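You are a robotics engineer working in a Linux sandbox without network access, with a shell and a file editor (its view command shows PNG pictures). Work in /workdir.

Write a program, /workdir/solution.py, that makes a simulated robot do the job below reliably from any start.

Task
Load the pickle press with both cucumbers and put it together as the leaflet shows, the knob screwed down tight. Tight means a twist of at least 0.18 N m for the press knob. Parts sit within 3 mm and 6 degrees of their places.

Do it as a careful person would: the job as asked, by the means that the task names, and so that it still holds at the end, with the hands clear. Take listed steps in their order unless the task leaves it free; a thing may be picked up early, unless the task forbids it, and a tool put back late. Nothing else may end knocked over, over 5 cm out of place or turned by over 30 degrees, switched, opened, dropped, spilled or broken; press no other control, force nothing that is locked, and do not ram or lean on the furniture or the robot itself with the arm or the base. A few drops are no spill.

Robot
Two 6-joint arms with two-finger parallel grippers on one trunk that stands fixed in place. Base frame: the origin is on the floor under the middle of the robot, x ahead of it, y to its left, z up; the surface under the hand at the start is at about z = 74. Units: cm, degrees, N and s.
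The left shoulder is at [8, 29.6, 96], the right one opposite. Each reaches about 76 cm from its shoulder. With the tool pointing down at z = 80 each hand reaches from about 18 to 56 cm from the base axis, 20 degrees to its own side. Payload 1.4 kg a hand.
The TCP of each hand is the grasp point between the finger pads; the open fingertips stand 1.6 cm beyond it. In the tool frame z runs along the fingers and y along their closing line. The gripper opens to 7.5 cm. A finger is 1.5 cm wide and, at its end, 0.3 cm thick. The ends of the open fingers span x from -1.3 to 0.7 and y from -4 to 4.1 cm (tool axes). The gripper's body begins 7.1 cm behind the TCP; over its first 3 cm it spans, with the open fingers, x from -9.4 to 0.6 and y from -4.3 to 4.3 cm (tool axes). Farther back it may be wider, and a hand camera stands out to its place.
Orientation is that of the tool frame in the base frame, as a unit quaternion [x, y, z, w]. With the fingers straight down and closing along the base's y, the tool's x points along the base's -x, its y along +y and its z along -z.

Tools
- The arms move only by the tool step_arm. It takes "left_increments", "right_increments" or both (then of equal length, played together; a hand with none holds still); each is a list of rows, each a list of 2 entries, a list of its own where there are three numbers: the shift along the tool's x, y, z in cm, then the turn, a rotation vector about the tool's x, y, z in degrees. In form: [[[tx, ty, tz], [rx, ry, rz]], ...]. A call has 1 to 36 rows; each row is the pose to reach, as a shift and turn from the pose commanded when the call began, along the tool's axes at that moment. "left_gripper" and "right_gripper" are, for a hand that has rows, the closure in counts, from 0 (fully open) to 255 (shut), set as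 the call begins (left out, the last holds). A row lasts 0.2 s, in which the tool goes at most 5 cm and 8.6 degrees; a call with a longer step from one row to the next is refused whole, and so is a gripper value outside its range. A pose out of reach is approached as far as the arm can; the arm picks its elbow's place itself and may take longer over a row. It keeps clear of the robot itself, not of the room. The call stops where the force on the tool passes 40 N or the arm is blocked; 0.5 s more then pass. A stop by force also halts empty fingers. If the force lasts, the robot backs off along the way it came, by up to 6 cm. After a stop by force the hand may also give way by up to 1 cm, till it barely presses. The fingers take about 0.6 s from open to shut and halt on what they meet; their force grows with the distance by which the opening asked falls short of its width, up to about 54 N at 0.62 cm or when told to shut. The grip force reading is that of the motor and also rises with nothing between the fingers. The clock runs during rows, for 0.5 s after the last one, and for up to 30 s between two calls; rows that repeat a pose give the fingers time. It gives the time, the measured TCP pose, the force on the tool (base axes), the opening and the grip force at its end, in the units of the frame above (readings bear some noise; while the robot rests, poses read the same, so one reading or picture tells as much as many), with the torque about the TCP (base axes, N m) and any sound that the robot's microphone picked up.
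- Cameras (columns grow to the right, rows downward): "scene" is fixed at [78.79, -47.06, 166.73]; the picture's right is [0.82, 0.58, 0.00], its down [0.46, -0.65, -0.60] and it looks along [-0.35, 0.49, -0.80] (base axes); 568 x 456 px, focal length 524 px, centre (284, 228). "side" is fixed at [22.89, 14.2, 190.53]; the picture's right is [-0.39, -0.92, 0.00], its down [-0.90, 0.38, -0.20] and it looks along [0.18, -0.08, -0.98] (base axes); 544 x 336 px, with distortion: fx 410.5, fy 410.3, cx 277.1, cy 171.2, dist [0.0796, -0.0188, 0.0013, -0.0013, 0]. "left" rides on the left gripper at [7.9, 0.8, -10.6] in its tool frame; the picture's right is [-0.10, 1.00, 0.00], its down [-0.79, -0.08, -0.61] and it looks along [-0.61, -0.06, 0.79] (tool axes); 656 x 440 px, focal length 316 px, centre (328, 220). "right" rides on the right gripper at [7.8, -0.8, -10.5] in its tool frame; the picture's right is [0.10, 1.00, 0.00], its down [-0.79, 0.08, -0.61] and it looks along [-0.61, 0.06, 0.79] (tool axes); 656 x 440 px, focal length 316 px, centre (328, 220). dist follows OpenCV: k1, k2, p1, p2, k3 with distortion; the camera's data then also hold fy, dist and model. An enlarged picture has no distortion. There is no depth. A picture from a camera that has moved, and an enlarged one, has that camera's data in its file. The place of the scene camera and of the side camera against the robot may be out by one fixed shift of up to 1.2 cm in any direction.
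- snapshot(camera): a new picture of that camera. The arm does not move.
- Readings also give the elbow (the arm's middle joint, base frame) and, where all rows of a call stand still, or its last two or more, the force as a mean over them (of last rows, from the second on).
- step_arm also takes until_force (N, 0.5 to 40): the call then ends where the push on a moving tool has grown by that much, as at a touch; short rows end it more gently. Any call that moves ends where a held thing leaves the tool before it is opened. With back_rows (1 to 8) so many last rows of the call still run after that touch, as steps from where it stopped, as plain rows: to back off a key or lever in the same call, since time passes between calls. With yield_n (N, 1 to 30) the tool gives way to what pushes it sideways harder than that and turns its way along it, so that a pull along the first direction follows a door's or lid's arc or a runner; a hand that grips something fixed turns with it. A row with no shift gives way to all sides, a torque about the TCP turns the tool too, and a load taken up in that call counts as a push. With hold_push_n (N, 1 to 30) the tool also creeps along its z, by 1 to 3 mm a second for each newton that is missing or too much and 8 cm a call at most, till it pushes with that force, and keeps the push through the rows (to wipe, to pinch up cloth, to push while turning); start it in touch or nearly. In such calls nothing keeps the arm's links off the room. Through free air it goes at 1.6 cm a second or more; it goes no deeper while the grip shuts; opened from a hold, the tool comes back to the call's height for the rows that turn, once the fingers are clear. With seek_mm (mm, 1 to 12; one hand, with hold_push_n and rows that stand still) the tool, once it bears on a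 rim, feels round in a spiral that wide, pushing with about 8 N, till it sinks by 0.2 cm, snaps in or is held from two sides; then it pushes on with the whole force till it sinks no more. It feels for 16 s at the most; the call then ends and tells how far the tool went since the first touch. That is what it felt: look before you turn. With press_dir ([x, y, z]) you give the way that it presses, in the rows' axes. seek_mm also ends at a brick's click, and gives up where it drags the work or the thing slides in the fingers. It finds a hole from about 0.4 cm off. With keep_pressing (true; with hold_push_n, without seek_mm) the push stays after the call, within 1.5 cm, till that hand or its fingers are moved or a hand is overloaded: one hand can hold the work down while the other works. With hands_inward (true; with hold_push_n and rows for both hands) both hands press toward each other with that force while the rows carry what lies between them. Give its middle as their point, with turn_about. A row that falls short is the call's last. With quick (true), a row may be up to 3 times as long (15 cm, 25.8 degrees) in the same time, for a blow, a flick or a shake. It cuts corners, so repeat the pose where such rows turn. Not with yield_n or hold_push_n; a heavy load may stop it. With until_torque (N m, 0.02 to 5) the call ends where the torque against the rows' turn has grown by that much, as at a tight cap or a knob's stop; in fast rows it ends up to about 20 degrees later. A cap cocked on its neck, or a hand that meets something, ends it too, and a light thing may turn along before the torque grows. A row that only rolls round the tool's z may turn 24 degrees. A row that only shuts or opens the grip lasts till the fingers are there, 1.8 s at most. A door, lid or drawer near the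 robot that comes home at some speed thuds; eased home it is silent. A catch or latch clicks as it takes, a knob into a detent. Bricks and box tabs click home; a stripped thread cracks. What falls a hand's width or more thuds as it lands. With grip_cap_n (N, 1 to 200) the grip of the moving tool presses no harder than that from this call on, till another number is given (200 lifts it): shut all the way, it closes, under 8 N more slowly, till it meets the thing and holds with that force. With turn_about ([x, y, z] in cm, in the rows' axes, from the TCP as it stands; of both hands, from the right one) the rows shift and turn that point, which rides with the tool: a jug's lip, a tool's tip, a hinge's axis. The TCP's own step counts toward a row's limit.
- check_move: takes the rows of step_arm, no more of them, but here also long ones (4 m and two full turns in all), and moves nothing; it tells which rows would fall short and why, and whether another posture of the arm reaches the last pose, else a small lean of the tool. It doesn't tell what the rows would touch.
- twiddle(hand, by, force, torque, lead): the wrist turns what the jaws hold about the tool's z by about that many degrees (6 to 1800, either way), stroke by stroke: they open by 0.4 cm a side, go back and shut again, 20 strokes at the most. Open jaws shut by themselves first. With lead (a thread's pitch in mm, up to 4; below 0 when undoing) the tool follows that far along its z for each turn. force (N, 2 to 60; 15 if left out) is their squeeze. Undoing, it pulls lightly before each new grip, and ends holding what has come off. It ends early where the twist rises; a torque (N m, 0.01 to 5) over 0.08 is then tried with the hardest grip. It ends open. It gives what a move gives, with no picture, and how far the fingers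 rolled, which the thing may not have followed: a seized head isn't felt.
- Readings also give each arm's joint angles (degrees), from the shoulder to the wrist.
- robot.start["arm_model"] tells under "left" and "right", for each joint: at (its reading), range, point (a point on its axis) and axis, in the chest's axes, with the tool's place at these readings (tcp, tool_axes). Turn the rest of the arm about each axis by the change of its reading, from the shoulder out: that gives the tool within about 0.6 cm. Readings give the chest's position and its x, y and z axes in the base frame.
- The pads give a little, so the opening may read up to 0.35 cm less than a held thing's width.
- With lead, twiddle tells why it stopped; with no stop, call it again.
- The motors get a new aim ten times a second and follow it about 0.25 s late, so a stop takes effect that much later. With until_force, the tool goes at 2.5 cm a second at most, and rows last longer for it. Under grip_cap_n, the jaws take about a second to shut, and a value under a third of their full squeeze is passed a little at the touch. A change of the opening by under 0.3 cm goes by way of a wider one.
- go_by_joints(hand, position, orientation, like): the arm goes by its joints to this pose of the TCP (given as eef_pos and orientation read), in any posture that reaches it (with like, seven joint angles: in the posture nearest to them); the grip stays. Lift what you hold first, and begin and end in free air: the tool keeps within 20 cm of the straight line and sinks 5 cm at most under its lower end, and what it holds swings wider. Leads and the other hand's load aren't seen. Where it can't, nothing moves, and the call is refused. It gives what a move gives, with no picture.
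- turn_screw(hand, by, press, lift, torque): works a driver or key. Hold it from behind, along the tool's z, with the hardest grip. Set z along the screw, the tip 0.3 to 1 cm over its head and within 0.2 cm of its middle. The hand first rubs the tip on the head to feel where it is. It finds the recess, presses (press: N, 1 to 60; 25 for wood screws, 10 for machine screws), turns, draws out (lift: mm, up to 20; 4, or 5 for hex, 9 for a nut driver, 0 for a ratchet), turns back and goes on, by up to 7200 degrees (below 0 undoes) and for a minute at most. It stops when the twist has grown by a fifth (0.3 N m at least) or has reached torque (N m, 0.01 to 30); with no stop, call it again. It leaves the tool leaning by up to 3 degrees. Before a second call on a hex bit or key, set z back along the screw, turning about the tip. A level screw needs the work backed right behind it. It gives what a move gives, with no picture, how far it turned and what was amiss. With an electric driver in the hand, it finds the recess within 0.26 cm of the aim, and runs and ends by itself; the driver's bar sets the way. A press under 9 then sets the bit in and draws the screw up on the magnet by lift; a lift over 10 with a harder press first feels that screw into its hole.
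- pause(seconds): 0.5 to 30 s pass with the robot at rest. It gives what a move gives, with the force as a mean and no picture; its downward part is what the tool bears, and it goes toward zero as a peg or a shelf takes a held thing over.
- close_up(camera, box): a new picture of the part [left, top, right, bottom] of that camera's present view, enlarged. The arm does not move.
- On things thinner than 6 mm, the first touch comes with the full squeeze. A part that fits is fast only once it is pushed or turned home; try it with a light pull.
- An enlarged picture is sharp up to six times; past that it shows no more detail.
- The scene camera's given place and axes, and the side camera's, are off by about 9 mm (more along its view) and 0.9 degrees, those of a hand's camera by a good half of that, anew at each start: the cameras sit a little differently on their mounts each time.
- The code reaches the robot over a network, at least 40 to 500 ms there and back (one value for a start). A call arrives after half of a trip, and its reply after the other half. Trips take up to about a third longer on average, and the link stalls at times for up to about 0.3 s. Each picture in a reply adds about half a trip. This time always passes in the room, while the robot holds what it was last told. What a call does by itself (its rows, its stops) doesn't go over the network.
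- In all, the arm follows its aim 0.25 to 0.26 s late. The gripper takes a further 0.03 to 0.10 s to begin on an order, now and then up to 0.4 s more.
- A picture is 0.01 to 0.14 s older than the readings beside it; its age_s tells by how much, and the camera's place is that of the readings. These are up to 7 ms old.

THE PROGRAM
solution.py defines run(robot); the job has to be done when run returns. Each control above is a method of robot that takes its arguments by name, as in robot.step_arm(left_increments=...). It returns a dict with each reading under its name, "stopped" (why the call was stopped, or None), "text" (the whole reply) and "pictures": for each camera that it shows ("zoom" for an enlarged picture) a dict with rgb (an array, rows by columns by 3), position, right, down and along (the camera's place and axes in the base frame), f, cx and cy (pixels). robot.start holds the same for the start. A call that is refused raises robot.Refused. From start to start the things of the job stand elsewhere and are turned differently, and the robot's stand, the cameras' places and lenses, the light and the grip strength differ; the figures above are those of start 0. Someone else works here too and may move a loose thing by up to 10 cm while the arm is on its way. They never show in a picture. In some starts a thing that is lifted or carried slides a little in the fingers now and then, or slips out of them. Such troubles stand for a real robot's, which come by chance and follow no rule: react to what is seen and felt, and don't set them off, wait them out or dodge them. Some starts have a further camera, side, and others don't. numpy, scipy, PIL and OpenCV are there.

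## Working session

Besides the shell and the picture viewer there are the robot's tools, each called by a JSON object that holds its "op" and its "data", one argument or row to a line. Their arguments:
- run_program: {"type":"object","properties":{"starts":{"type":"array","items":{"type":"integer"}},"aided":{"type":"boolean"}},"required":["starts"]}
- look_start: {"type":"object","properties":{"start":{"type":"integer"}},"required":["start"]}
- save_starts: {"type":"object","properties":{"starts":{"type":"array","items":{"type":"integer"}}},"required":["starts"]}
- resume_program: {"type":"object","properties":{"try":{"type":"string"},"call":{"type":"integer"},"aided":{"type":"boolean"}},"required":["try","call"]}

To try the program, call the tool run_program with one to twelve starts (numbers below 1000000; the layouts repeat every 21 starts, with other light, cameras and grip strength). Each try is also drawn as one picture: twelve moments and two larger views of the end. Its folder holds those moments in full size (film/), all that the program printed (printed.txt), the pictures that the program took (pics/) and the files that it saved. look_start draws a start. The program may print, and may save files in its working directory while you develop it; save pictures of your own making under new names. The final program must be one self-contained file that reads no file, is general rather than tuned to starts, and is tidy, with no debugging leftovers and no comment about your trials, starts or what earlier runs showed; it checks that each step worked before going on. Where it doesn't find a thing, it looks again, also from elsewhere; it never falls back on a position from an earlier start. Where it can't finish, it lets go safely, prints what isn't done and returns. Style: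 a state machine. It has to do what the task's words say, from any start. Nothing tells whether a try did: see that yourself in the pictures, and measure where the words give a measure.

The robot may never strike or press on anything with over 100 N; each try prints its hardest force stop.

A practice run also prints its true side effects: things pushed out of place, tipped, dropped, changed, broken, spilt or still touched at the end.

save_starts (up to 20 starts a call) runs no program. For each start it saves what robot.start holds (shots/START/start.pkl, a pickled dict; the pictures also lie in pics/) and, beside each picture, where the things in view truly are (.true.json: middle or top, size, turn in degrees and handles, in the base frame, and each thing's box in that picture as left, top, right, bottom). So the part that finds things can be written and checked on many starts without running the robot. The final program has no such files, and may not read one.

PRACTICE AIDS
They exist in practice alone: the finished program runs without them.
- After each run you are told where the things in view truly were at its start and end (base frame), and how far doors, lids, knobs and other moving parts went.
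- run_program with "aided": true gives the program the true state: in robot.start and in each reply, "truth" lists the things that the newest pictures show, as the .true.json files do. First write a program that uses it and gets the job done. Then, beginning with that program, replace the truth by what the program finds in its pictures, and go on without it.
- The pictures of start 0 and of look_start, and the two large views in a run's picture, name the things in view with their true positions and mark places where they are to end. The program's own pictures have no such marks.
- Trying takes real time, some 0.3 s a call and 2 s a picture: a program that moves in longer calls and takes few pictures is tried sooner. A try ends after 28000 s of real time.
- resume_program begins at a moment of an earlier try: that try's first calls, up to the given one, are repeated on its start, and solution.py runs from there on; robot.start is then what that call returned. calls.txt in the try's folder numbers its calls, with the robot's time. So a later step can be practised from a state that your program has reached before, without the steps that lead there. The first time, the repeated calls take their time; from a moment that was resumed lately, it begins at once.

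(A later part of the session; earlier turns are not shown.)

```bash
cd /workdir && cat src/a_base.py src/e_arm.py
```

```text
"""Load a pickle press with two cucumbers and assemble it: plate, sleeve, lid, knob.

Lengths are in cm, angles in degrees, forces in N.  Poses are 4x4 matrices; a part's own
frame has its origin at the middle of its foot, with z up (a cucumber's lies at its middle).
"""
from contextlib import suppress
from functools import lru_cache
from itertools import islice, product

import cv2
import numpy as np
from scipy.spatial import ConvexHull
from scipy.spatial.transform import Rotation

TABLE_Z = 74.0
TRAY_FLOOR = 0.4
UP = np.array([0.0, 0.0, 1.0])


# ---------------------------------------------------------------- geometry

def rot(vector):
    """Rotation matrix of a rotation vector in degrees."""
    return cv2.Rodrigues(np.radians(np.asarray(vector, float)))[0]


def rotvec(matrix):
    return np.degrees(Rotation.from_matrix(matrix).as_rotvec())


def rot_z(angle):
    return rot([0, 0, angle])


def pose(position=(0, 0, 0), rotation=None):
    result = np.eye(4)
    result[:3, 3] = position
    if rotation is not None:
        result[:3, :3] = rotation
    return result


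def inv(frame):
    return pose(-frame[:3, :3].T @ frame[:3, 3], frame[:3, :3].T)


def apply(frame, points):
    return np.asarray(points, float) @ frame[:3, :3].T + frame[:3, 3]


def nudged(frame, step):
    """The frame shifted by step[:3] and turned about its origin by step[3:], in base axes."""
    return pose(frame[:3, 3] + step[:3], rot(step[3:]) @ frame[:3, :3])


def shifted(frame, shift):
    return pose(frame[:3, 3] + shift, frame[:3, :3])


def difference(frame, origin):
    """The step that nudges origin onto frame."""
    return np.r_[frame[:3, 3] - origin[:3, 3], rotvec(frame[:3, :3] @ origin[:3, :3].T)]


def norm(vector):
    return float(np.linalg.norm(vector))


def unit(vectors):
    vectors = np.asarray(vectors, float)
    return vectors / (np.linalg.norm(vectors, axis=-1, keepdims=True) + 1e-9)


def wrap(angle, period=360.0):
    return (angle + period / 2) % period - period / 2


def bearing(vector):
    return float(np.degrees(np.arctan2(vector[1], vector[0])))


def yaw_of(frame):
    return bearing(frame[:3, 0])


def lean_of(frame):
    """Angle between the frame's z and the vertical."""
    return float(np.degrees(np.arccos(np.clip(frame[2, 2], -1, 1))))


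def levelled(frame):
    return pose(frame[:3, 3], rot_z(yaw_of(frame)))


# ---------------------------------------------------------------- the arms

JOINTS = [0, 1, 3, 4, 5, 6]
FULL_OPENING = 7.5
MAX_ROWS = 36
STIFFNESS = np.array([80.0, 80.0, 80.0, 10.0, 10.0, 10.0])    # N m to the radian
LEAST_TURN = np.array([0.08, 0.08, 0.25, 0.08, 0.08, 0.08])    # the elbow jumps when it breaks loose
BEAM_TOP = np.array([4.5, 0.0, 86.5])    # the middle of the top of the beam that carries the arms
BEAM_HALF_SIZE = np.array([12.5, 41.0])
FINGERS_DOWN = np.diag([-1.0, 1.0, -1.0])

# What may set the true tool apart from the readings, as mean and spread: joint offsets, sag
# under the arm's weight, backlash, the seat of the arm's base and that of the tool.
ERROR_MEAN = np.r_[np.zeros(6), 0, 0.03, 0.06, 0.2, 0, 0, -0.12, 0, 0, -0.03, -0.08, -0.03, np.zeros(12)]
ERROR_SIGMA = np.r_[0.6, 0.9, 0.9, 2.4, 1.8, 1.8, 0.01, 0.06, 0.1, 0.15, 0.1, 0.01, np.full(6, 0.05),
                    0.6, 0.5, 0.6, 0.4, 0.9, 0.01, 0.08, 0.08, 0.08, 0.3, 0.3, 0.3]


class Trouble(Exception):
    """A step did not go as it should."""


class Dropped(Trouble):
    """The held thing has left the fingers."""


def angle_about(axis, start, end):
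    start, end = (v - axis * (axis @ v) for v in (start, end))
    return np.degrees(np.arctan2(np.linalg.det([axis, start, end]), start @ end))


def tool_axes(heading, tilt):
    """Fingers that close level and point down, swung forward by tilt toward the heading."""
    return rot_z(heading) @ rot([0, -tilt, 0]) @ FINGERS_DOWN


class Chain:
    """Kinematics of one arm: a base turn, three parallel pitches, a wrist swing and a roll."""

    def __init__(self, start, side):
        model = start["arm_model"][side]
        chest = pose(start["chest position"], np.array(start["chest axes"]).T)
        self.home = np.array(model["at"])[JOINTS]
        self.limits = np.array(model["range"])[JOINTS]
        self.points = apply(chest, np.array(model["point"])[JOINTS])
        self.axes = unit(np.array(model["axis"])[JOINTS] @ chest[:3, :3].T)
        self.tool = pose(apply(chest, model["tcp"]), rot(rotvec(chest[:3, :3] @ np.array(model["tool_axes"]).T)))
        self.base = self.points[0]
        self.wrist = self.points[5] + self.axes[5] * (self.axes[5] @ (self.points[4] - self.points[5]))

    def links(self, joints):
        """Tool pose, and the joints' axes and points."""
        frame, axes, points = np.eye(4), [], []
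        for axis, point, angle in zip(self.axes, self.points, joints - self.home):
            axes.append(frame[:3, :3] @ axis)
            points.append(apply(frame, point))
            turn = rot(axis * angle)
            frame = frame @ pose(point - turn @ point, turn)
        return frame @ self.tool, np.array(axes), np.array(points)

    def forward(self, joints):
        return self.links(joints)[0]

    def inverse(self, frame):
        """Joint angles for a tool pose; one that is too far off comes out with the elbow past its stop."""
        turn, pitch, _, _, swing, roll = self.axes
        _, shoulder, elbow, hand, _, _ = self.points
        motion = frame @ inv(self.tool)
        wrist = apply(motion, self.wrist)
        d1 = angle_about(turn, self.wrist - self.base, wrist - self.base)
        back = rot(-d1 * turn)
        rest, wrist = back @ motion[:3, :3], self.base + back @ (wrist - self.base)
        sideways = np.arcsin(np.clip(pitch @ rest @ roll, -1, 1)) - np.arcsin(pitch @ roll)
        d5 = np.degrees(sideways) * np.sign(np.linalg.det([pitch, swing, roll]))
        swung = rot(d5 * swing)
        total = angle_about(pitch, swung @ roll, rest @ roll)
        pitched = rot(total * pitch)
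        d6 = angle_about(roll, swing, (pitched @ swung).T @ rest @ swing)
        upper, lower = elbow - shoulder, hand - elbow
        reach = wrist - pitched @ (self.wrist - hand) - shoulder
        cosine = (reach @ reach - upper @ upper - lower @ lower) / (2 * norm(upper) * norm(lower))
        d3 = np.degrees(np.arccos(np.clip(cosine, -1, 1))) - angle_about(pitch, upper, lower)
        d2 = angle_about(pitch, upper + rot(d3 * pitch) @ lower, reach)
        joints = wrap(self.home + [d1, d2, d3, total - d2 - d3, d5, d6])
        joints[2] -= 100 * max(cosine - 1, 0)
        return joints

    def room(self, joints):
        """Degrees to the nearest joint stop, stretched elbow or shoulder folded back onto the trunk."""
        return min(np.min(joints - self.limits[:, 0]), np.min(self.limits[:, 1] - joints),
                   0.5 * (joints[2] - 20), joints[1] + 25)


class Arm:
    """One arm with its gripper and camera.  Poses going in and out are true ones, not readings."""

    def __init__(self, link, side):
        self.link, self.side = link, side
        self.sign = 1 if side == "left" else -1
        self.chain = Chain(link.start, side)
        self.errors = ERROR_MEAN.copy()
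        self.joints = self.chain.home
        self.play = np.zeros(6)
        self.read(link.start)
        self.command, self.command_known = self.chain.forward(self.joints), True
        self.friction = np.array([0.25, 1.2, 0.7, 0.6, 0.62, 0.62])
        self.droop = np.zeros(6)
        self.heading = np.zeros(6)
        self.given_mount = inv(self.chain.tool) @ camera_frame(link.start["pictures"][side])
        self.mount = self.given_mount
        self.holding = False

    def read(self, reply):
        """Take in a reply; the finely read tool position sharpens the coarsely read joint angles."""
        joints = np.array(reply[self.side + "_joint angles"])[JOINTS]
        frame, axes, points = self.chain.links(joints)
        jacobian = np.radians(np.cross(axes, frame[:3, 3] - points)).T
        miss = reply[self.side + "_eef_pos"] - frame[:3, 3]
        self.note_joints(joints + jacobian.T @ np.linalg.solve(jacobian @ jacobian.T + 0.05 * np.eye(3), miss))
        self.opening = reply[self.side + "_gripper_width"]
        self.torque = np.array(reply[self.side + "_torque"])

    def note_joints(self, joints):
        self.play = np.clip(self.play + (joints - self.joints) / 0.15, -1, 1)
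        self.joints = joints

    def model(self, joints, play, about=None):
        """True tool pose at these readings; with a point, also how its pose changes with each error."""
        frame, axes, points = self.chain.links(joints)
        masses = [(1.2, apply(frame, [-4, 0, -13]), 6), (1.6, 0.25 * points[2] + 0.75 * points[3], 3),
                  (1.4, 0.5 * (points[1] + points[2]), 2)]
        load = sum(0.098 * mass * np.sum(np.cross(UP, at - points) * axes, axis=1) * (np.arange(6) < carried_by)
                   for mass, at, carried_by in masses)
        offset, sag, backlash, base, tool = self.errors.reshape(5, 6)
        seat = pose(self.chain.base)
        frame = (nudged(seat, base) @ inv(seat) @ self.chain.forward(joints + offset + sag * load + backlash * play)
                 @ nudged(np.eye(4), tool))
        if about is None:
            return frame

        def turns(directions, centres):
            return np.c_[np.radians(np.cross(directions, about - centres)), directions]

        by_joint, own = turns(axes, points), frame[:3, :3].T
        return frame, np.vstack([by_joint, by_joint * load[:, None], by_joint * play[:, None],
                                 np.eye(3, 6), turns(np.eye(3), self.chain.base),
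                                 own @ np.eye(3, 6), turns(own, frame[:3, 3])]).T

    @property
    def frame(self):
        return self.model(self.joints, self.play)

    def joints_for(self, frame, play=None, rounds=3):
        aim = frame
        for _ in range(rounds):
            joints = self.chain.inverse(aim)
            truly = self.model(joints, self.play if play is None else play)
            aim = frame @ inv(truly) @ self.chain.forward(joints)
        return self.chain.inverse(aim)

    def reach_to(self, point):
        return norm((point - self.chain.base)[:2])

    def follow(self, path, rest=2, free=True, push=None, **options):
        """Run through joint angles, a row each, leading every joint by its friction.

        In free air, what is still missing at the end corrects the friction and droop.  A push gives
        for each row a further lead of the joints, with which the tool bears on something.
        """
        aims, anchor, play, last = [], self.joints.copy(), self.play, self.joints
        for index, joints in enumerate(path):
            ahead = path[min(index + 1, len(path) - 1)] - anchor
            step = np.where(np.abs(joints - anchor) > LEAST_TURN, joints - anchor, ahead)
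            moving = np.abs(step) > LEAST_TURN
            self.heading = np.where(moving, np.sign(step), self.heading)
            anchor = np.where(moving, joints, anchor)
            play, last = np.clip(play + (joints - last) / 0.15, -1, 1), joints
            aim = joints + self.heading * self.friction + self.droop + (0 if push is None else push[index])
            aims.append(np.clip(aim, self.chain.limits[:, 0] + 0.3, self.chain.limits[:, 1] - 0.3))
        travelled = np.ptp(np.vstack([self.joints, *path]), axis=0)
        was = self.joints
        self.send([self.chain.forward(aim) for aim in aims + aims[-1:] * rest], **options)
        note_move(self, was, path, aims, free)
        if free:
            self.play = play
            miss = np.clip(path[-1] - self.joints, -0.7, 0.7) * (travelled > 0.5)
            self.friction = np.clip(self.friction + 0.2 * miss * self.heading, 0.1, [0.7, 2.0, 1.4, 1.2, 1.1, 1.1])
            self.droop = np.clip(self.droop + 0.25 * miss, -0.6, 0.6)

    def rows(self, frames):
        steps = [inv(self.command) @ frame for frame in frames]
        return {self.side + "_increments": [[step[:3, 3].tolist(), rotvec(step[:3, :3]).tolist()] for step in steps]}

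    def can_follow(self, path):
        """Whether the path keeps clear of the robot itself."""
        frames = [self.chain.forward(joints) for joints in path[::-(len(path) // 12 + 1)][::-1]]
        return "fall short" not in self.link.call("check_move", **self.rows(frames))["text"]

    def send(self, frames, **options):
        step = difference(frames[0], self.command)
        count = int(max(norm(step[:3]) / 3, norm(step[3:]) / 6)) + 1
        frames = [nudged(self.command, step * k / count) for k in range(1, count)] + frames
        for first in range(0, len(frames), MAX_ROWS):
            batch = frames[first:first + MAX_ROWS]
            reply = self.link.call("step_arm", **self.rows(batch), **options)
            self.command = batch[-1]
            if reply["stopped"] or "out of reach" in reply["text"]:
                note("STOP", reply["stopped"], [l for l in reply["text"].split("\n") if "out of reach" in l])
                self.command_known = False
                self.regain_command()
                self.check_hold(reply)
                raise Trouble(f"the {self.side} arm stopped short ({reply['stopped'] or 'out of reach'})")
            self.check_hold(reply)

    def check_hold(self, reply):
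        if self.holding and (self.opening < 0.25 or "left the tool" in (reply["stopped"] or "")):
            self.holding = False
            raise Dropped(f"it slipped out of the {self.side} hand")

    def regain_command(self):
        """After a stop it is unknown what pose the arm is commanded to; make it the one in which it stands."""
        self.link.call("pause", seconds=0.5)
        self.command, self.heading = self.chain.forward(self.joints), np.zeros(6)
        with suppress(Trouble):
            reply = self.link.call("go_by_joints", hand=self.side, position=self.command[:3, 3].tolist(),
                                   orientation=Rotation.from_matrix(self.command[:3, :3]).as_quat().tolist(),
                                   like=np.insert(self.joints, 2, 0).tolist())
            self.command_known = not reply["stopped"]
        note("  regained", self.command_known)

    def swing_path(self, start, goal):
        """Rows along a straight run in joint space, eased at both ends."""
        probes = [self.chain.forward(start + share * (goal - start)) for share in np.linspace(0, 1, 7)]
        steps = np.array([difference(b, a) for a, b in zip(probes, probes[1:])])
        rows = 6 * max(np.linalg.norm(steps[:, :3], axis=1).max() / 3.2,
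                       np.linalg.norm(steps[:, 3:], axis=1).max() / 6.0, np.abs(goal - start).max() / 48)
        ticks = np.arange(int(np.ceil(rows)) + 3) + 0.3
        speed = np.minimum(np.minimum(ticks, ticks[::-1]) / 2, 1)
        return [start + share * (goal - start) for share in np.cumsum(speed) / speed.sum()]

    def line_path(self, start, goal, speed):
        step = difference(goal, start)
        count = max(2, int(np.ceil(max(norm(step[:3]) / (0.2 * speed), norm(step[3:]) / 3.0))))
        path = [self.joints_for(nudged(start, step * (k + 1) / count)) for k in range(count)]
        if min(self.chain.room(joints) for joints in path) < -2:
            raise Trouble(f"the {self.side} arm cannot reach that far")
        return path

    def line_to(self, goal, speed=5.0, start=None, **options):
        self.follow(self.line_path(self.frame if start is None else start, goal, speed), **options)

    def home_in(self, start, goal, speed=2.0, last=1.2):
        """Go along a line, halting shortly before its end to make up for what the joints lag by then."""
        step = difference(start, goal)
        halt = nudged(goal, step * last / norm(step[:3]))
        path = self.line_path(start, halt, speed)
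        self.follow(path, rest=1, free=False)
        lag = np.clip(path[-1] - self.joints, -0.8, 0.8)
        path = self.line_path(halt, goal, speed)
        lag *= (path[-1] - self.joints) * self.heading > LEAST_TURN
        self.follow(path, free=False, push=[lag] * len(path))

    def bearing_down(self, joints, force):
        """The lead of the joints with which the tool presses straight down with that force."""
        frame, axes, points = self.chain.links(joints)
        return np.degrees(-0.01 * force * np.cross(axes, frame[:3, 3] - points)[:, 2] / STIFFNESS)

    def shoulder_step(self, joints, rise):
        """The turn of the shoulder alone that makes the tool rise that much."""
        frame, axes, points = self.chain.links(joints)
        return np.eye(6)[1] * np.degrees(rise / np.cross(axes[1], frame[:3, 3] - points[1])[2])

    def poised(self, goal, height):
        """The pose at that height from which a dip leads to the goal."""
        joints = self.joints_for(goal)
        return self.model(joints + self.shoulder_step(joints, height), self.play)

    def trim(self, goal, point, tolerance=0.04, tries=8):
        """Aim by the wrist alone, so that a dip of the shoulder will bring a point of the tool to its goal.

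        The joints stick and slip, so each try takes a run-up, and only with the joints that are still off.
        """
        for remaining in range(tries, -1, -1):
            place = apply(self.frame, point)
            frame, change = self.model(self.joints, self.play, place)
            miss = np.r_[apply(goal, point) - place, difference(goal, frame)[5]]
            step = np.zeros(6)
            step[3:] = np.linalg.solve(change[np.ix_([0, 1, 2, 5], [1, 3, 4, 5])], miss)[1:]
            note("   trim", miss.round(2), step[3:].round(2))
            step *= np.abs(step) * [0, 0, 0, 0.31, 0.31, 0.16] > tolerance
            self.heading = np.zeros(6)
            if not step.any() or not remaining:
                return
            if np.abs(step).max() > 5:
                raise Trouble(f"the {self.side} hand is held off its way")
            joints, run_up = self.joints + step, np.sign(step) * np.maximum(np.abs(step), 0.6)
            self.follow([joints - share * run_up for share in (1, 1, 0.7, 0.4, 0.2, 0)], rest=1)

    def dip(self, depth):
        """Lower the tool by the shoulder alone, which keeps the other joints stuck where they were trimmed."""
        step = self.shoulder_step(self.joints, -depth)
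        self.follow([self.joints + share * step for share in np.linspace(0, 1, 7)[1:]], free=False)

    def relax(self):
        """Command the arm to where it stands, so that it pushes on nothing."""
        self.heading = np.zeros(6)
        self.follow([self.joints], rest=0, free=False)

    def set_opening(self, opening, rows=3, **options):
        closure = int(np.clip(round(255 * (1 - opening / FULL_OPENING)), 0, 255))
        self.holding = False
        self.send([self.command] * rows, **{self.side + "_gripper": closure}, **options)

    def squeeze(self, force):
        self.set_opening(0.0, rows=7, grip_cap_n=force)

    def bodies(self):
        """Corners of the convex pieces of the hand and the arm."""
        frame, points = self.frame, self.chain.links(self.joints)[2]
        limb = box_corners((-3.5, -3.5, -3.5), (3.5, 3.5, 3.5))
        return ([apply(frame, piece) for piece in hand_pieces(self.opening)]
                + [np.vstack([points[k] + limb, points[k + 1] + limb]) for k in (1, 2, 3)])


def hand_pieces(opening):
    """Corners of the hand's convex pieces in the tool frame: two for each finger, their rail, wrist and camera."""
    finger = np.array([(0.8, -0.05, 1.5), (0.8, 0.3, 1.5), (-0.8, -0.05, 1.2), (-0.8, 0.3, 1.2),
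                       (0.8, 0, -1.4), (0.8, 0.8, -1.4), (-2.9, 0, -1.4), (-2.9, 0.8, -1.4),
                       (0.8, 2.4, -5.3), (0.6, 2.6, -6.5), (0.6, 0, -6.5), (-7.0, 0, -6.5), (-9.4, 0.5, -5.5),
                       (-9.4, 2.5, -5.5)]) + [0, opening / 2, 0]
    camera = np.array([(-1, 0.5, -11.7), (-1, 0.5, -13), (8.9, 2.1, -9.9), (10.2, 2.1, -11.8), (8.4, 2.1, -13.3)])
    return [piece * [1, sign, 1] for sign in (-1, 1) for piece in (finger[:8], finger[4:])] + [
        box_corners((-9.4, -4.5, -10.5), (0.6, 4.5, -6.5)), box_corners((-7.8, -3.3, -24), (-1.2, 3.3, -10)),
        np.vstack([camera, camera * [1, -1, 1]])]


def box_corners(low, high):
    return np.array(np.meshgrid(*zip(low, high)), float).reshape(3, -1).T


def camera_frame(picture):
    return pose(picture["position"], rot(rotvec(np.array([picture[k] for k in ("right", "down", "along")]).T)))


class Link:
    """The robot's controls; keeps the arms' readings fresh."""

    def __init__(self, robot):
        self.robot, self.start = robot, robot.start
        self.arms = {side: Arm(self, side) for side in ("left", "right")}

    def call(self, control, **arguments):
        count_call()
        try:
            reply = getattr(self.robot, control)(**arguments)
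        except self.robot.Refused as refusal:
            raise Trouble(f"{control} was refused: {refusal}") from None
        keep_truth(reply)
        if "left_eef_pos" in reply:
            for arm in self.arms.values():
                arm.read(reply)
        return reply
```

```bash
cd /workdir && cat src/g_parts.py src/i_plan.py src/j_moves.py
```

```text
# ---------------------------------------------------------------- the parts, and searching for them

class Part:
    """A thing of the job: what it looks like, how it is gripped, and where it was last seen."""

    def __init__(self, name, outline, half_size, faces, period, colour, colour_spread, grip, seat, foot=0.0):
        self.name, self.own_outline = name, outline
        self.half_size = np.array(half_size, float)
        self.faces = faces                  # heights at which all of its footprint shows its colour
        self.period = period                # the turn after which it looks the same; 0 if round
        self.colour, self.colour_spread = np.array(colour), np.array(colour_spread)
        self.width, self.grip_height, self.force = grip
        self.seat = pose(seat)              # its place in the tub's frame
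        self.foot = foot                    # height of its origin over what it rests on
        self.frame = None
        self.mark = None
        self.handled = False
        self.fitted = False
        self.in_tub = self.on_post = self.at_seat = False
        self.refuted = []                   # places where it was looked for in vain
        self.mishaps = self.misfits = self.staged = 0
        self.entry = 7.95 if name == "lid" else 10.0
        self.least_score = dict(tub=0.08, sleeve=0.08, knob=0.42, plate=0.28, lid=0.2).get(name, 0.15)

    def outline(self, eye):
        return self.own_outline(eye)

    def points(self, frame=None):
        return apply(self.frame if frame is None else frame, self.outline(np.array([20.0, 15.0, 30.0]))[:, :3])

    def turns(self, step, span=180.0):
        """Turns about the vertical that are worth telling apart, the smallest first."""
        turns = np.arange(-90, 90, step)
        return sorted((t for t in turns if abs(t) <= span and -self.period / 2 <= t < self.period / 2), key=abs) or [0]


class Tub(Part):
    """The tub, together with all that has been put into it."""

    def __init__(self):
        super().__init__("tub", None, (9.5, 6.75), [0.3, 5.7], 180, (-0.15, -0.19, -0.1), (0.06, 0.07, 0.2),
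                         (1.2, 7.6, 40), (0, 0, 0))
        self.contents = {}

    def rim(self):
        corner = circle(1.1, 24)[0]
        sides = [rectangle(D["tub_l"] - inset, D["tub_w"] - inset, 1.0)[0] for inset in (0, D["tub_t"])]
        corners = corner + np.sign(corner) * [D["tub_l"] - 1.3, D["tub_w"] - 1.3, 0]
        return apply(self.frame, np.vstack([corners] + sides) + D["tub_h"] * UP)

    def post(self):
        return apply(self.frame, np.vstack([circle(D["post_r"], 10)[0] + z * UP for z in (7, 8, 9, D["post_h"])]))

    def outline(self, eye):
        inside = self.contents

        def of(name, beyond):
            seat = inside[name].seat
            rows = inside[name].outline(apply(inv(seat), eye))
            rows[:, :9] = (rows[:, :9].reshape(-1, 3) @ seat[:3, :3].T).reshape(-1, 9)
            rows[:, :3] += seat[:3, 3]
            return rows[np.linalg.norm(rows[:, :2], axis=1) > beyond]

        if "knob" in inside:
            return of("lid", 3.0)
        if "lid" in inside:
            return np.vstack([of("lid", 3.0), post_outline(eye, 8.8, PALE)])
        if "sleeve" in inside:
            return np.vstack([wall_outline(eye), of("sleeve", 1.0)])
        if "plate" in inside:
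            return np.vstack([wall_outline(eye), post_outline(eye, 6.0)])
        return np.vstack([wall_outline(eye), post_outline(eye, 4.0)]) if inside else tub_outline(eye)


def make_parts():
    white, white_spread = (-0.1, -0.09, 0.2), (0.06, 0.07, 0.25)
    cucumbers = [Part(name, cucumber_outline, (7.8, 1.3), [0.3], 180, (0.2, -0.66, -0.73), (0.15, 0.3, 0.4),
                      (2.6, 0.3, 22), (0, y, 1.7), foot=1.3)
                 for name, y in (("first cucumber", 3.2), ("second cucumber", -3.2))]
    return [Tub(), *cucumbers,
            Part("plate", plate_outline, (8.7, 5.95), [0.4], 180, white, white_spread, (2.6, 1.9, 40), (0, 0, 2.93)),
            Part("sleeve", sleeve_outline, (1.2, 1.2), [1.6], 0, (-0.27, -0.95, -0.05), (0.12, 0.22, 0.4),
                 (2.4, 2.0, 30), (0, 0, 5.73)),
            Part("lid", lid_outline, (9.7, 6.95), [0.8], 180, (-1.2, -0.32, 0.05), (0.25, 0.2, 0.4),
                 (4.0, 1.95, 45), (0, 0, 5.35)),
            Part("knob", knob_outline, (2.3, 2.3), [3.0], 60, white, white_spread, (5.0, 2.3, 40), (0, 0, 8.53))]


MAP_STEP = 0.4
MAP_CELLS = np.stack(np.meshgrid(np.arange(14, 82, MAP_STEP), np.arange(-62, 74, MAP_STEP), indexing="ij"), axis=-1)


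def likeness(view, z, colour, spread):
    """A map of the table, as seen at the height z: how like the colour each cell is, and which cells show."""
    pixels = view.project(np.dstack([MAP_CELLS, np.full(MAP_CELLS.shape[:2], z)]))
    shown = view.shows(pixels)
    r, g, b = (np.log(sample(plane, pixels) + 0.03) for plane in view.planes)
    distance = (np.dstack([g - r, b - g, np.maximum(r, g)]) - colour) / spread
    return (np.exp(-0.5 * np.sum(distance ** 2, axis=2)) * shown).astype(np.float32), shown


def colour_spots(view, part, count=5):
    """Patches of the part's colour, size and shape in the picture, as (how clear, pose)."""
    z = TABLE_Z + 0.2 + part.foot
    alike, shown = np.min([likeness(view, z + face, part.colour, part.colour_spread) for face in part.faces], axis=0)
    extent = np.ceil((norm(part.half_size) + 3) / MAP_STEP)
    offsets = np.moveaxis(np.mgrid[-extent:extent + 1, -extent:extent + 1], 0, -1) * MAP_STEP
    turns = part.turns(10) if part.period == 180 else [0]
    responses = []
    for turn in turns:
        beyond = np.max(np.abs(offsets @ rot_z(turn)[:2, :2]) - part.half_size, axis=2)
        inner, outer = beyond < 0, (beyond > 0.8) & (beyond < 2.2)
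        responses.append(cv2.filter2D(alike, -1, inner / inner.sum() - outer / outer.sum())
                         / (0.4 + 0.6 * cv2.filter2D(shown, -1, inner / inner.sum())))
    response, best_turn = np.max(responses, axis=0), np.argmax(responses, axis=0)
    spots = []
    while len(spots) < count and response.max() > 0.15:
        cell = np.unravel_index(response.argmax(), response.shape)
        spot = pose([*MAP_CELLS[cell], z], rot_z(turns[best_turn[cell]]))
        spots.append((response[cell], spot))
        local = (MAP_CELLS - MAP_CELLS[cell]) @ spot[:2, :2]
        response[np.all(np.abs(local) < part.half_size + 1.0, axis=2)] = 0
    return spots


def fit_near(view, part, guess, sigma, span=1.2, turn=6.0):
    """Fit a part that lies within about span cm and turn degrees of the guess."""
    turns = part.turns(10) if part.period < 180 else part.turns(3, turn)
    _, frame = sweep(view, part.outline, guess, span, max(0.2, span / 6), turns)
    frame = refine([view], part.outline, frame, sigma, 0.4 + 0.6 * sigma[2]).frame
    frame = nudged(guess, difference(frame, guess) * [1, 1, sigma[2] > 0.2, 0, 0, 1]) if sigma[2] < 0.5 else frame
    fits = [refine([view], part.outline, start, sigma, 0.3 + 0.2 * sigma[2]) for start in (frame, guess)]
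    return fits[0] if fits[0].merit() > 1.05 * fits[1].merit() else fits[1]


def search(view, part, sigma):
    """Fits of the part anywhere on the table, as (score, fit)."""
    found = []
    for clearness, spot in colour_spots(view, part):
        fit = fit_near(view, part, spot, sigma, 2.4 if part.period == 180 else 1.2, 12.0)
        contrast, _ = sweep(view, part.outline, fit.frame, 0, 0.25, [0])
        if fit.good():
            found.append((clearness * contrast * fit.match * fit.in_view, fit))
    return sorted(found, key=lambda entry: -entry[0])


# ---------------------------------------------------------------- planning

PAD = np.array([0.0, 0.0, 0.75])
TRAVEL_Z = TABLE_Z + 17.0
LOOK_BACK = 10.0
SIGHT_ANGLE = 18.0
CHOCK_PLACE = 3.9    # how far from a cucumber's middle the tray's chocks stand beside it
HAND_CORNERS = np.vstack(hand_pieces(FULL_OPENING))


@lru_cache(maxsize=None)
def hand_faces(opening):
    pieces = hand_pieces(opening)
    return [ConvexHull(piece).equations for piece in [np.vstack(pieces[:2]), np.vstack(pieces[2:4])] + pieces[4:]]


def clearance(frame, opening, points):
    """The least gap between the hand at this pose and any of the points."""
    local = apply(inv(frame), points)
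    return min(np.max(local @ faces[:, :3].T + faces[:, 3], axis=1).min() for faces in hand_faces(round(opening, 1)))


def backed(frame, distance):
    return frame @ pose([0, 0, -distance])


def raised(frame, z=TRAVEL_Z):
    return shifted(frame, UP * max(z - frame[2, 3], 0.0))


def beam_gap(frame):
    """How far the hand stays in front of or above the beam that carries the arms."""
    return np.max((apply(frame, HAND_CORNERS) - BEAM_TOP)[:, ::2] - [BEAM_HALF_SIZE[0], 0], axis=1).min()


def strain(arm, *frames):
    """How awkward the worst of these poses is for the arm; infinite if one is out of reach."""
    worst = 0.0
    for frame in frames:
        joints = arm.joints_for(frame, rounds=1)
        room = arm.chain.room(joints)
        if room < 2.0 or (frame[0, 3] < 38 and beam_gap(arm.chain.forward(joints)) < 1.0):
            return np.inf
        worst = max(worst, (max(12 - room, 0) / 7) ** 2 + ((joints[4] - 90) / 45) ** 2 + (joints[5] / 110) ** 2)
    return worst


def crowding(gap, wanted):
    return 5 * max(1 - gap / wanted, 0) ** 2 if gap > -0.1 else np.inf


def wide_opening(part):
    return min(part.width + (2.4 if not part.foot else 1.0 if part.in_tub else 1.8), FULL_OPENING)


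def holds(arm, part):
    """Ways to hold the part, as (cost, pose of the part in the tool frame)."""
    outward = bearing(part.frame[:3, 3] - arm.chain.base) - yaw_of(part.frame)
    if part.foot:
        headings, offsets = (0, 180), (-5.2, -4.5, 1.9, 2.6, 3.1, 3.9, 4.7, 5.4)
    else:
        headings, offsets = range(0, 360, 60) if part.name == "knob" else outward + np.arange(-80, 81, 20), (0,)
    leans = (0, -7, 7, -10, 10) if part.foot else (0,)
    for heading, offset, tilt, lean in product(headings, offsets, range(0, 56, 5), leans):
        on_chock = part.foot and not part.handled and abs(abs(offset - 0.55 + tilt / 70) - CHOCK_PLACE) < 1.1
        if abs(wrap(heading - outward)) < 105 and not on_chock:
            grip = pose(offset * rot_z(heading)[:, 0] + part.grip_height * UP, tool_axes(heading, tilt))
            yield (tilt / 30) ** 2 + (offset / 6) ** 2, pose(PAD) @ inv(pose(rotation=rot([lean, 0, 0])) @ grip)


def tilt_of(held):
    """Angle between the fingers and the upright axis of the part they hold."""
    return 180 - lean_of(held)


def pick_options(arms, part, obstacles):
    """Workable ways to pick the part up, as (cost, arm, pose of the part in the tool frame), the best first.

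    After a mishap with the part, chance has a say, so that the next try differs from the last.
    """
    options, chance = [], np.random.default_rng(part.mishaps)
    for arm in arms:
        reach = arm.reach_to(part.frame[:3, 3])
        for cost, held in holds(arm, part) if reach < 76 else ():
            tool = part.frame @ inv(held)
            cost += (reach / 55) ** 4
            cost += strain(arm, tool, raised(tool, TRAVEL_Z - 3), backed(tool, LOOK_BACK), backed(tool, 5))
            if cost < np.inf:
                gap = min(clearance(backed(tool, back), wide_opening(part), obstacles) for back in (0, 3, 6, LOOK_BACK))
                cost += crowding(gap, 0.6 if part.in_tub else 1.2) + chance.uniform(0, min(part.mishaps, 2))
                options.append((cost, arm, held))
    return sorted((option for option in options if option[0] < np.inf), key=lambda option: option[0])


def placements(arm, part, held, target):
    """Poses of the held part that amount to the target."""
    if part.period == 180:
        rolls = (0, -3, 3, -7, 7) if part.foot else (0,)
        return [target @ pose([0, -part.foot * np.radians(roll), 0], rot([roll, 0, 0]) @ rot_z(turn))
                for turn in (0, 180) for roll in rolls]
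    on_post = part.name == "knob" and target[2, 3] > TABLE_Z + 5
    outward = bearing(target[:3, 3] - arm.chain.base) + 90 - bearing((target @ inv(held))[:3, 1])
    return [target @ pose(rotation=rot_z(outward + turn)) for turn in ((90,) if on_post else (0, -35, 35))]


def best_placement(arm, part, held, target, obstacles):
    """The easiest way to put the held part at the target, as (cost, pose relative to the target)."""
    best = (np.inf, None)
    for frame in placements(arm, part, held, target):
        tool = frame @ inv(held)
        cost = strain(arm, tool, raised(tool, TRAVEL_Z - 2)) + (lean_of(frame) / 6) ** 2
        if cost < best[0]:
            cost += crowding(clearance(tool, part.width + 0.7, obstacles), 0.65)
            best = min(best, (cost, inv(target) @ frame), key=lambda entry: entry[0])
    return best


def plan_carry(options, part, target, obstacles, most_tilt=60):
    """The pick option that best suits a target, as (cost, arm, pose in the tool frame); the cost may be infinite."""
    best = (np.inf, None, None)
    for cost, arm, held in options:
        if cost < best[0] and tilt_of(held) <= most_tilt + 0.1:
            cost += best_placement(arm, part, held, target, obstacles)[0]
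            best = min(best, (cost, arm, held), key=lambda entry: entry[0])
    return best


def looking_pose(arm, point, distance, heading, tilt, aside):
    """A tool pose from which the camera sees the point, that far off and aside, clear of the fingers."""
    sight = rot([0, -SIGHT_ANGLE, 0]) @ rot([aside, 0, 0]) @ [0, 0, distance]
    return pose(point, tool_axes(heading, tilt)) @ pose(-arm.mount[:3, 3] - sight)


def looks(arm, point, distance, swing, tilt, covers):
    """Reachable poses from which the point shows past the level covers, those nearest to the wish first."""
    outward, options = bearing(point - arm.chain.base), []
    scene = point + np.vstack([circle(radius, 12)[0] for radius in (1, 8)])
    asides = (0, -28, 28) if covers else (0,)
    covers = [(pose(BEAM_TOP), BEAM_HALF_SIZE), *covers]
    for more, turn, lean, aside in product((0, 6, 12, 20, 30), range(-60, 61, 20), range(0, 51, 10), asides):
        frame = looking_pose(arm, point, distance + more, outward + swing + turn, lean, aside)
        if frame[2, 3] > TRAVEL_Z - 1:
            eye = apply(frame, arm.mount[:3, 3])
            hidden = np.any([covered(apply(inv(cover), scene), apply(inv(cover), eye), 0, half_size)
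                             for cover, half_size in covers], axis=0).mean()
            cost = 8 * hidden + more / 8 + (turn / 50) ** 2 + ((lean - tilt) / 15) ** 2 + abs(aside) / 50
            options.append((cost + strain(arm, frame), frame))
    return [frame for cost, frame in sorted(options, key=lambda option: option[0]) if cost < np.inf]


def footprint(part, frame, margin=0.0):
    """The cells of the table's map that a part covers."""
    return np.all(np.abs((MAP_CELLS - frame[:2, 3]) @ frame[:2, :2]) < part.half_size + margin, axis=2)


def free_spots(free, parts, part, turn=0.0):
    """A map of the gap, in cm, that the part would have round it at each cell of the table."""
    for other in parts:
        if other is not part and not other.fitted:
            free = free & ~footprint(other, other.frame, 1.5 if other.period < 180 or other.name == "tub" else 0.0)
    gaps = cv2.distanceTransform(np.pad(free, 1).astype(np.uint8), cv2.DIST_L2, 5)[1:-1, 1:-1] * MAP_STEP
    middle = pose([*MAP_CELLS[32, 32], 0], rot_z(yaw_of(part.frame) + turn))
    return cv2.erode(gaps, footprint(part, middle)[:65, :65].astype(np.uint8), borderValue=0)


# ---------------------------------------------------------------- moving about

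def route(arm, goal):
    """The rows to a pose: straight if it is close by, else up, across and down."""
    start = arm.frame
    step = difference(goal, start)
    if norm(step[:2]) < 3.0 and norm(step[3:]) < 12.0:
        return arm.line_path(start, goal, 8.0)
    up, over = (highest(arm, end) for end in (start, goal))
    path = arm.line_path(start, up, 9.0) if up[2, 3] > start[2, 3] + 0.5 else []
    path += arm.swing_path(path[-1] if path else arm.joints, arm.joints_for(over))
    if over[2, 3] > goal[2, 3] + 0.05:
        path += arm.line_path(over, goal, 7.0)
    return path


def travel(arm, goal):
    arm.follow(route(arm, goal))


def look_at(arm, point, distance, swing=0.0, tilt=0.0, avoid=None, covers=()):
    """Bring the arm's camera to see the point, keeping the hand well away from the points in avoid."""
    frames = (frame for frame in looks(arm, point, distance, swing, tilt, covers)
              if avoid is None or clearance(frame, FULL_OPENING, avoid) > 8)
    for frame in islice(frames, 20):
        path = route(arm, frame)
        clear = avoid is None or all(clearance(arm.chain.forward(joints), FULL_OPENING, avoid) > 6 for joints in path)
        if clear and arm.can_follow(path):
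            arm.follow(path)
            return
    raise Trouble(f"the {arm.side} hand has nowhere to look from")


def highest(arm, frame):
    """The pose at travelling height over this one; at the end of the arm's reach it is drawn in a little."""
    inward = unit((arm.chain.base - frame[:3, 3]) * [1, 1, 0])
    for draw in range(0, 9):
        above = nudged(raised(frame), np.r_[0.5 * draw * inward, 1.5 * draw * np.cross(UP, inward)])
        if arm.chain.room(arm.joints_for(above)) > 0.5:
            return above if frame[2, 3] < TRAVEL_Z else frame
    return frame


def rise(arm):
    """Draw the fingers up along what lies between them, then go on to travelling height."""
    start = arm.frame
    if start[2, 3] < TRAVEL_Z - 3.0:
        clear = shifted(start, 3.0 * (UP - start[2, 1] * start[:3, 1]))
        arm.line_to(clear, 3.0, free=False)
        arm.line_to(highest(arm, clear), 8.0, clear)


def own_side(arm, position, heading, tilt):
    """A pose given for the left arm, mirrored for the right one."""
    return pose(np.array(position) * [1, arm.sign, 1], tool_axes(arm.sign * heading, tilt))


def park(arm):
    goal = own_side(arm, (26, 42, 98), 30, 3)
    if norm(difference(goal, arm.frame)[:3]) > 3:
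        travel(arm, goal)
```

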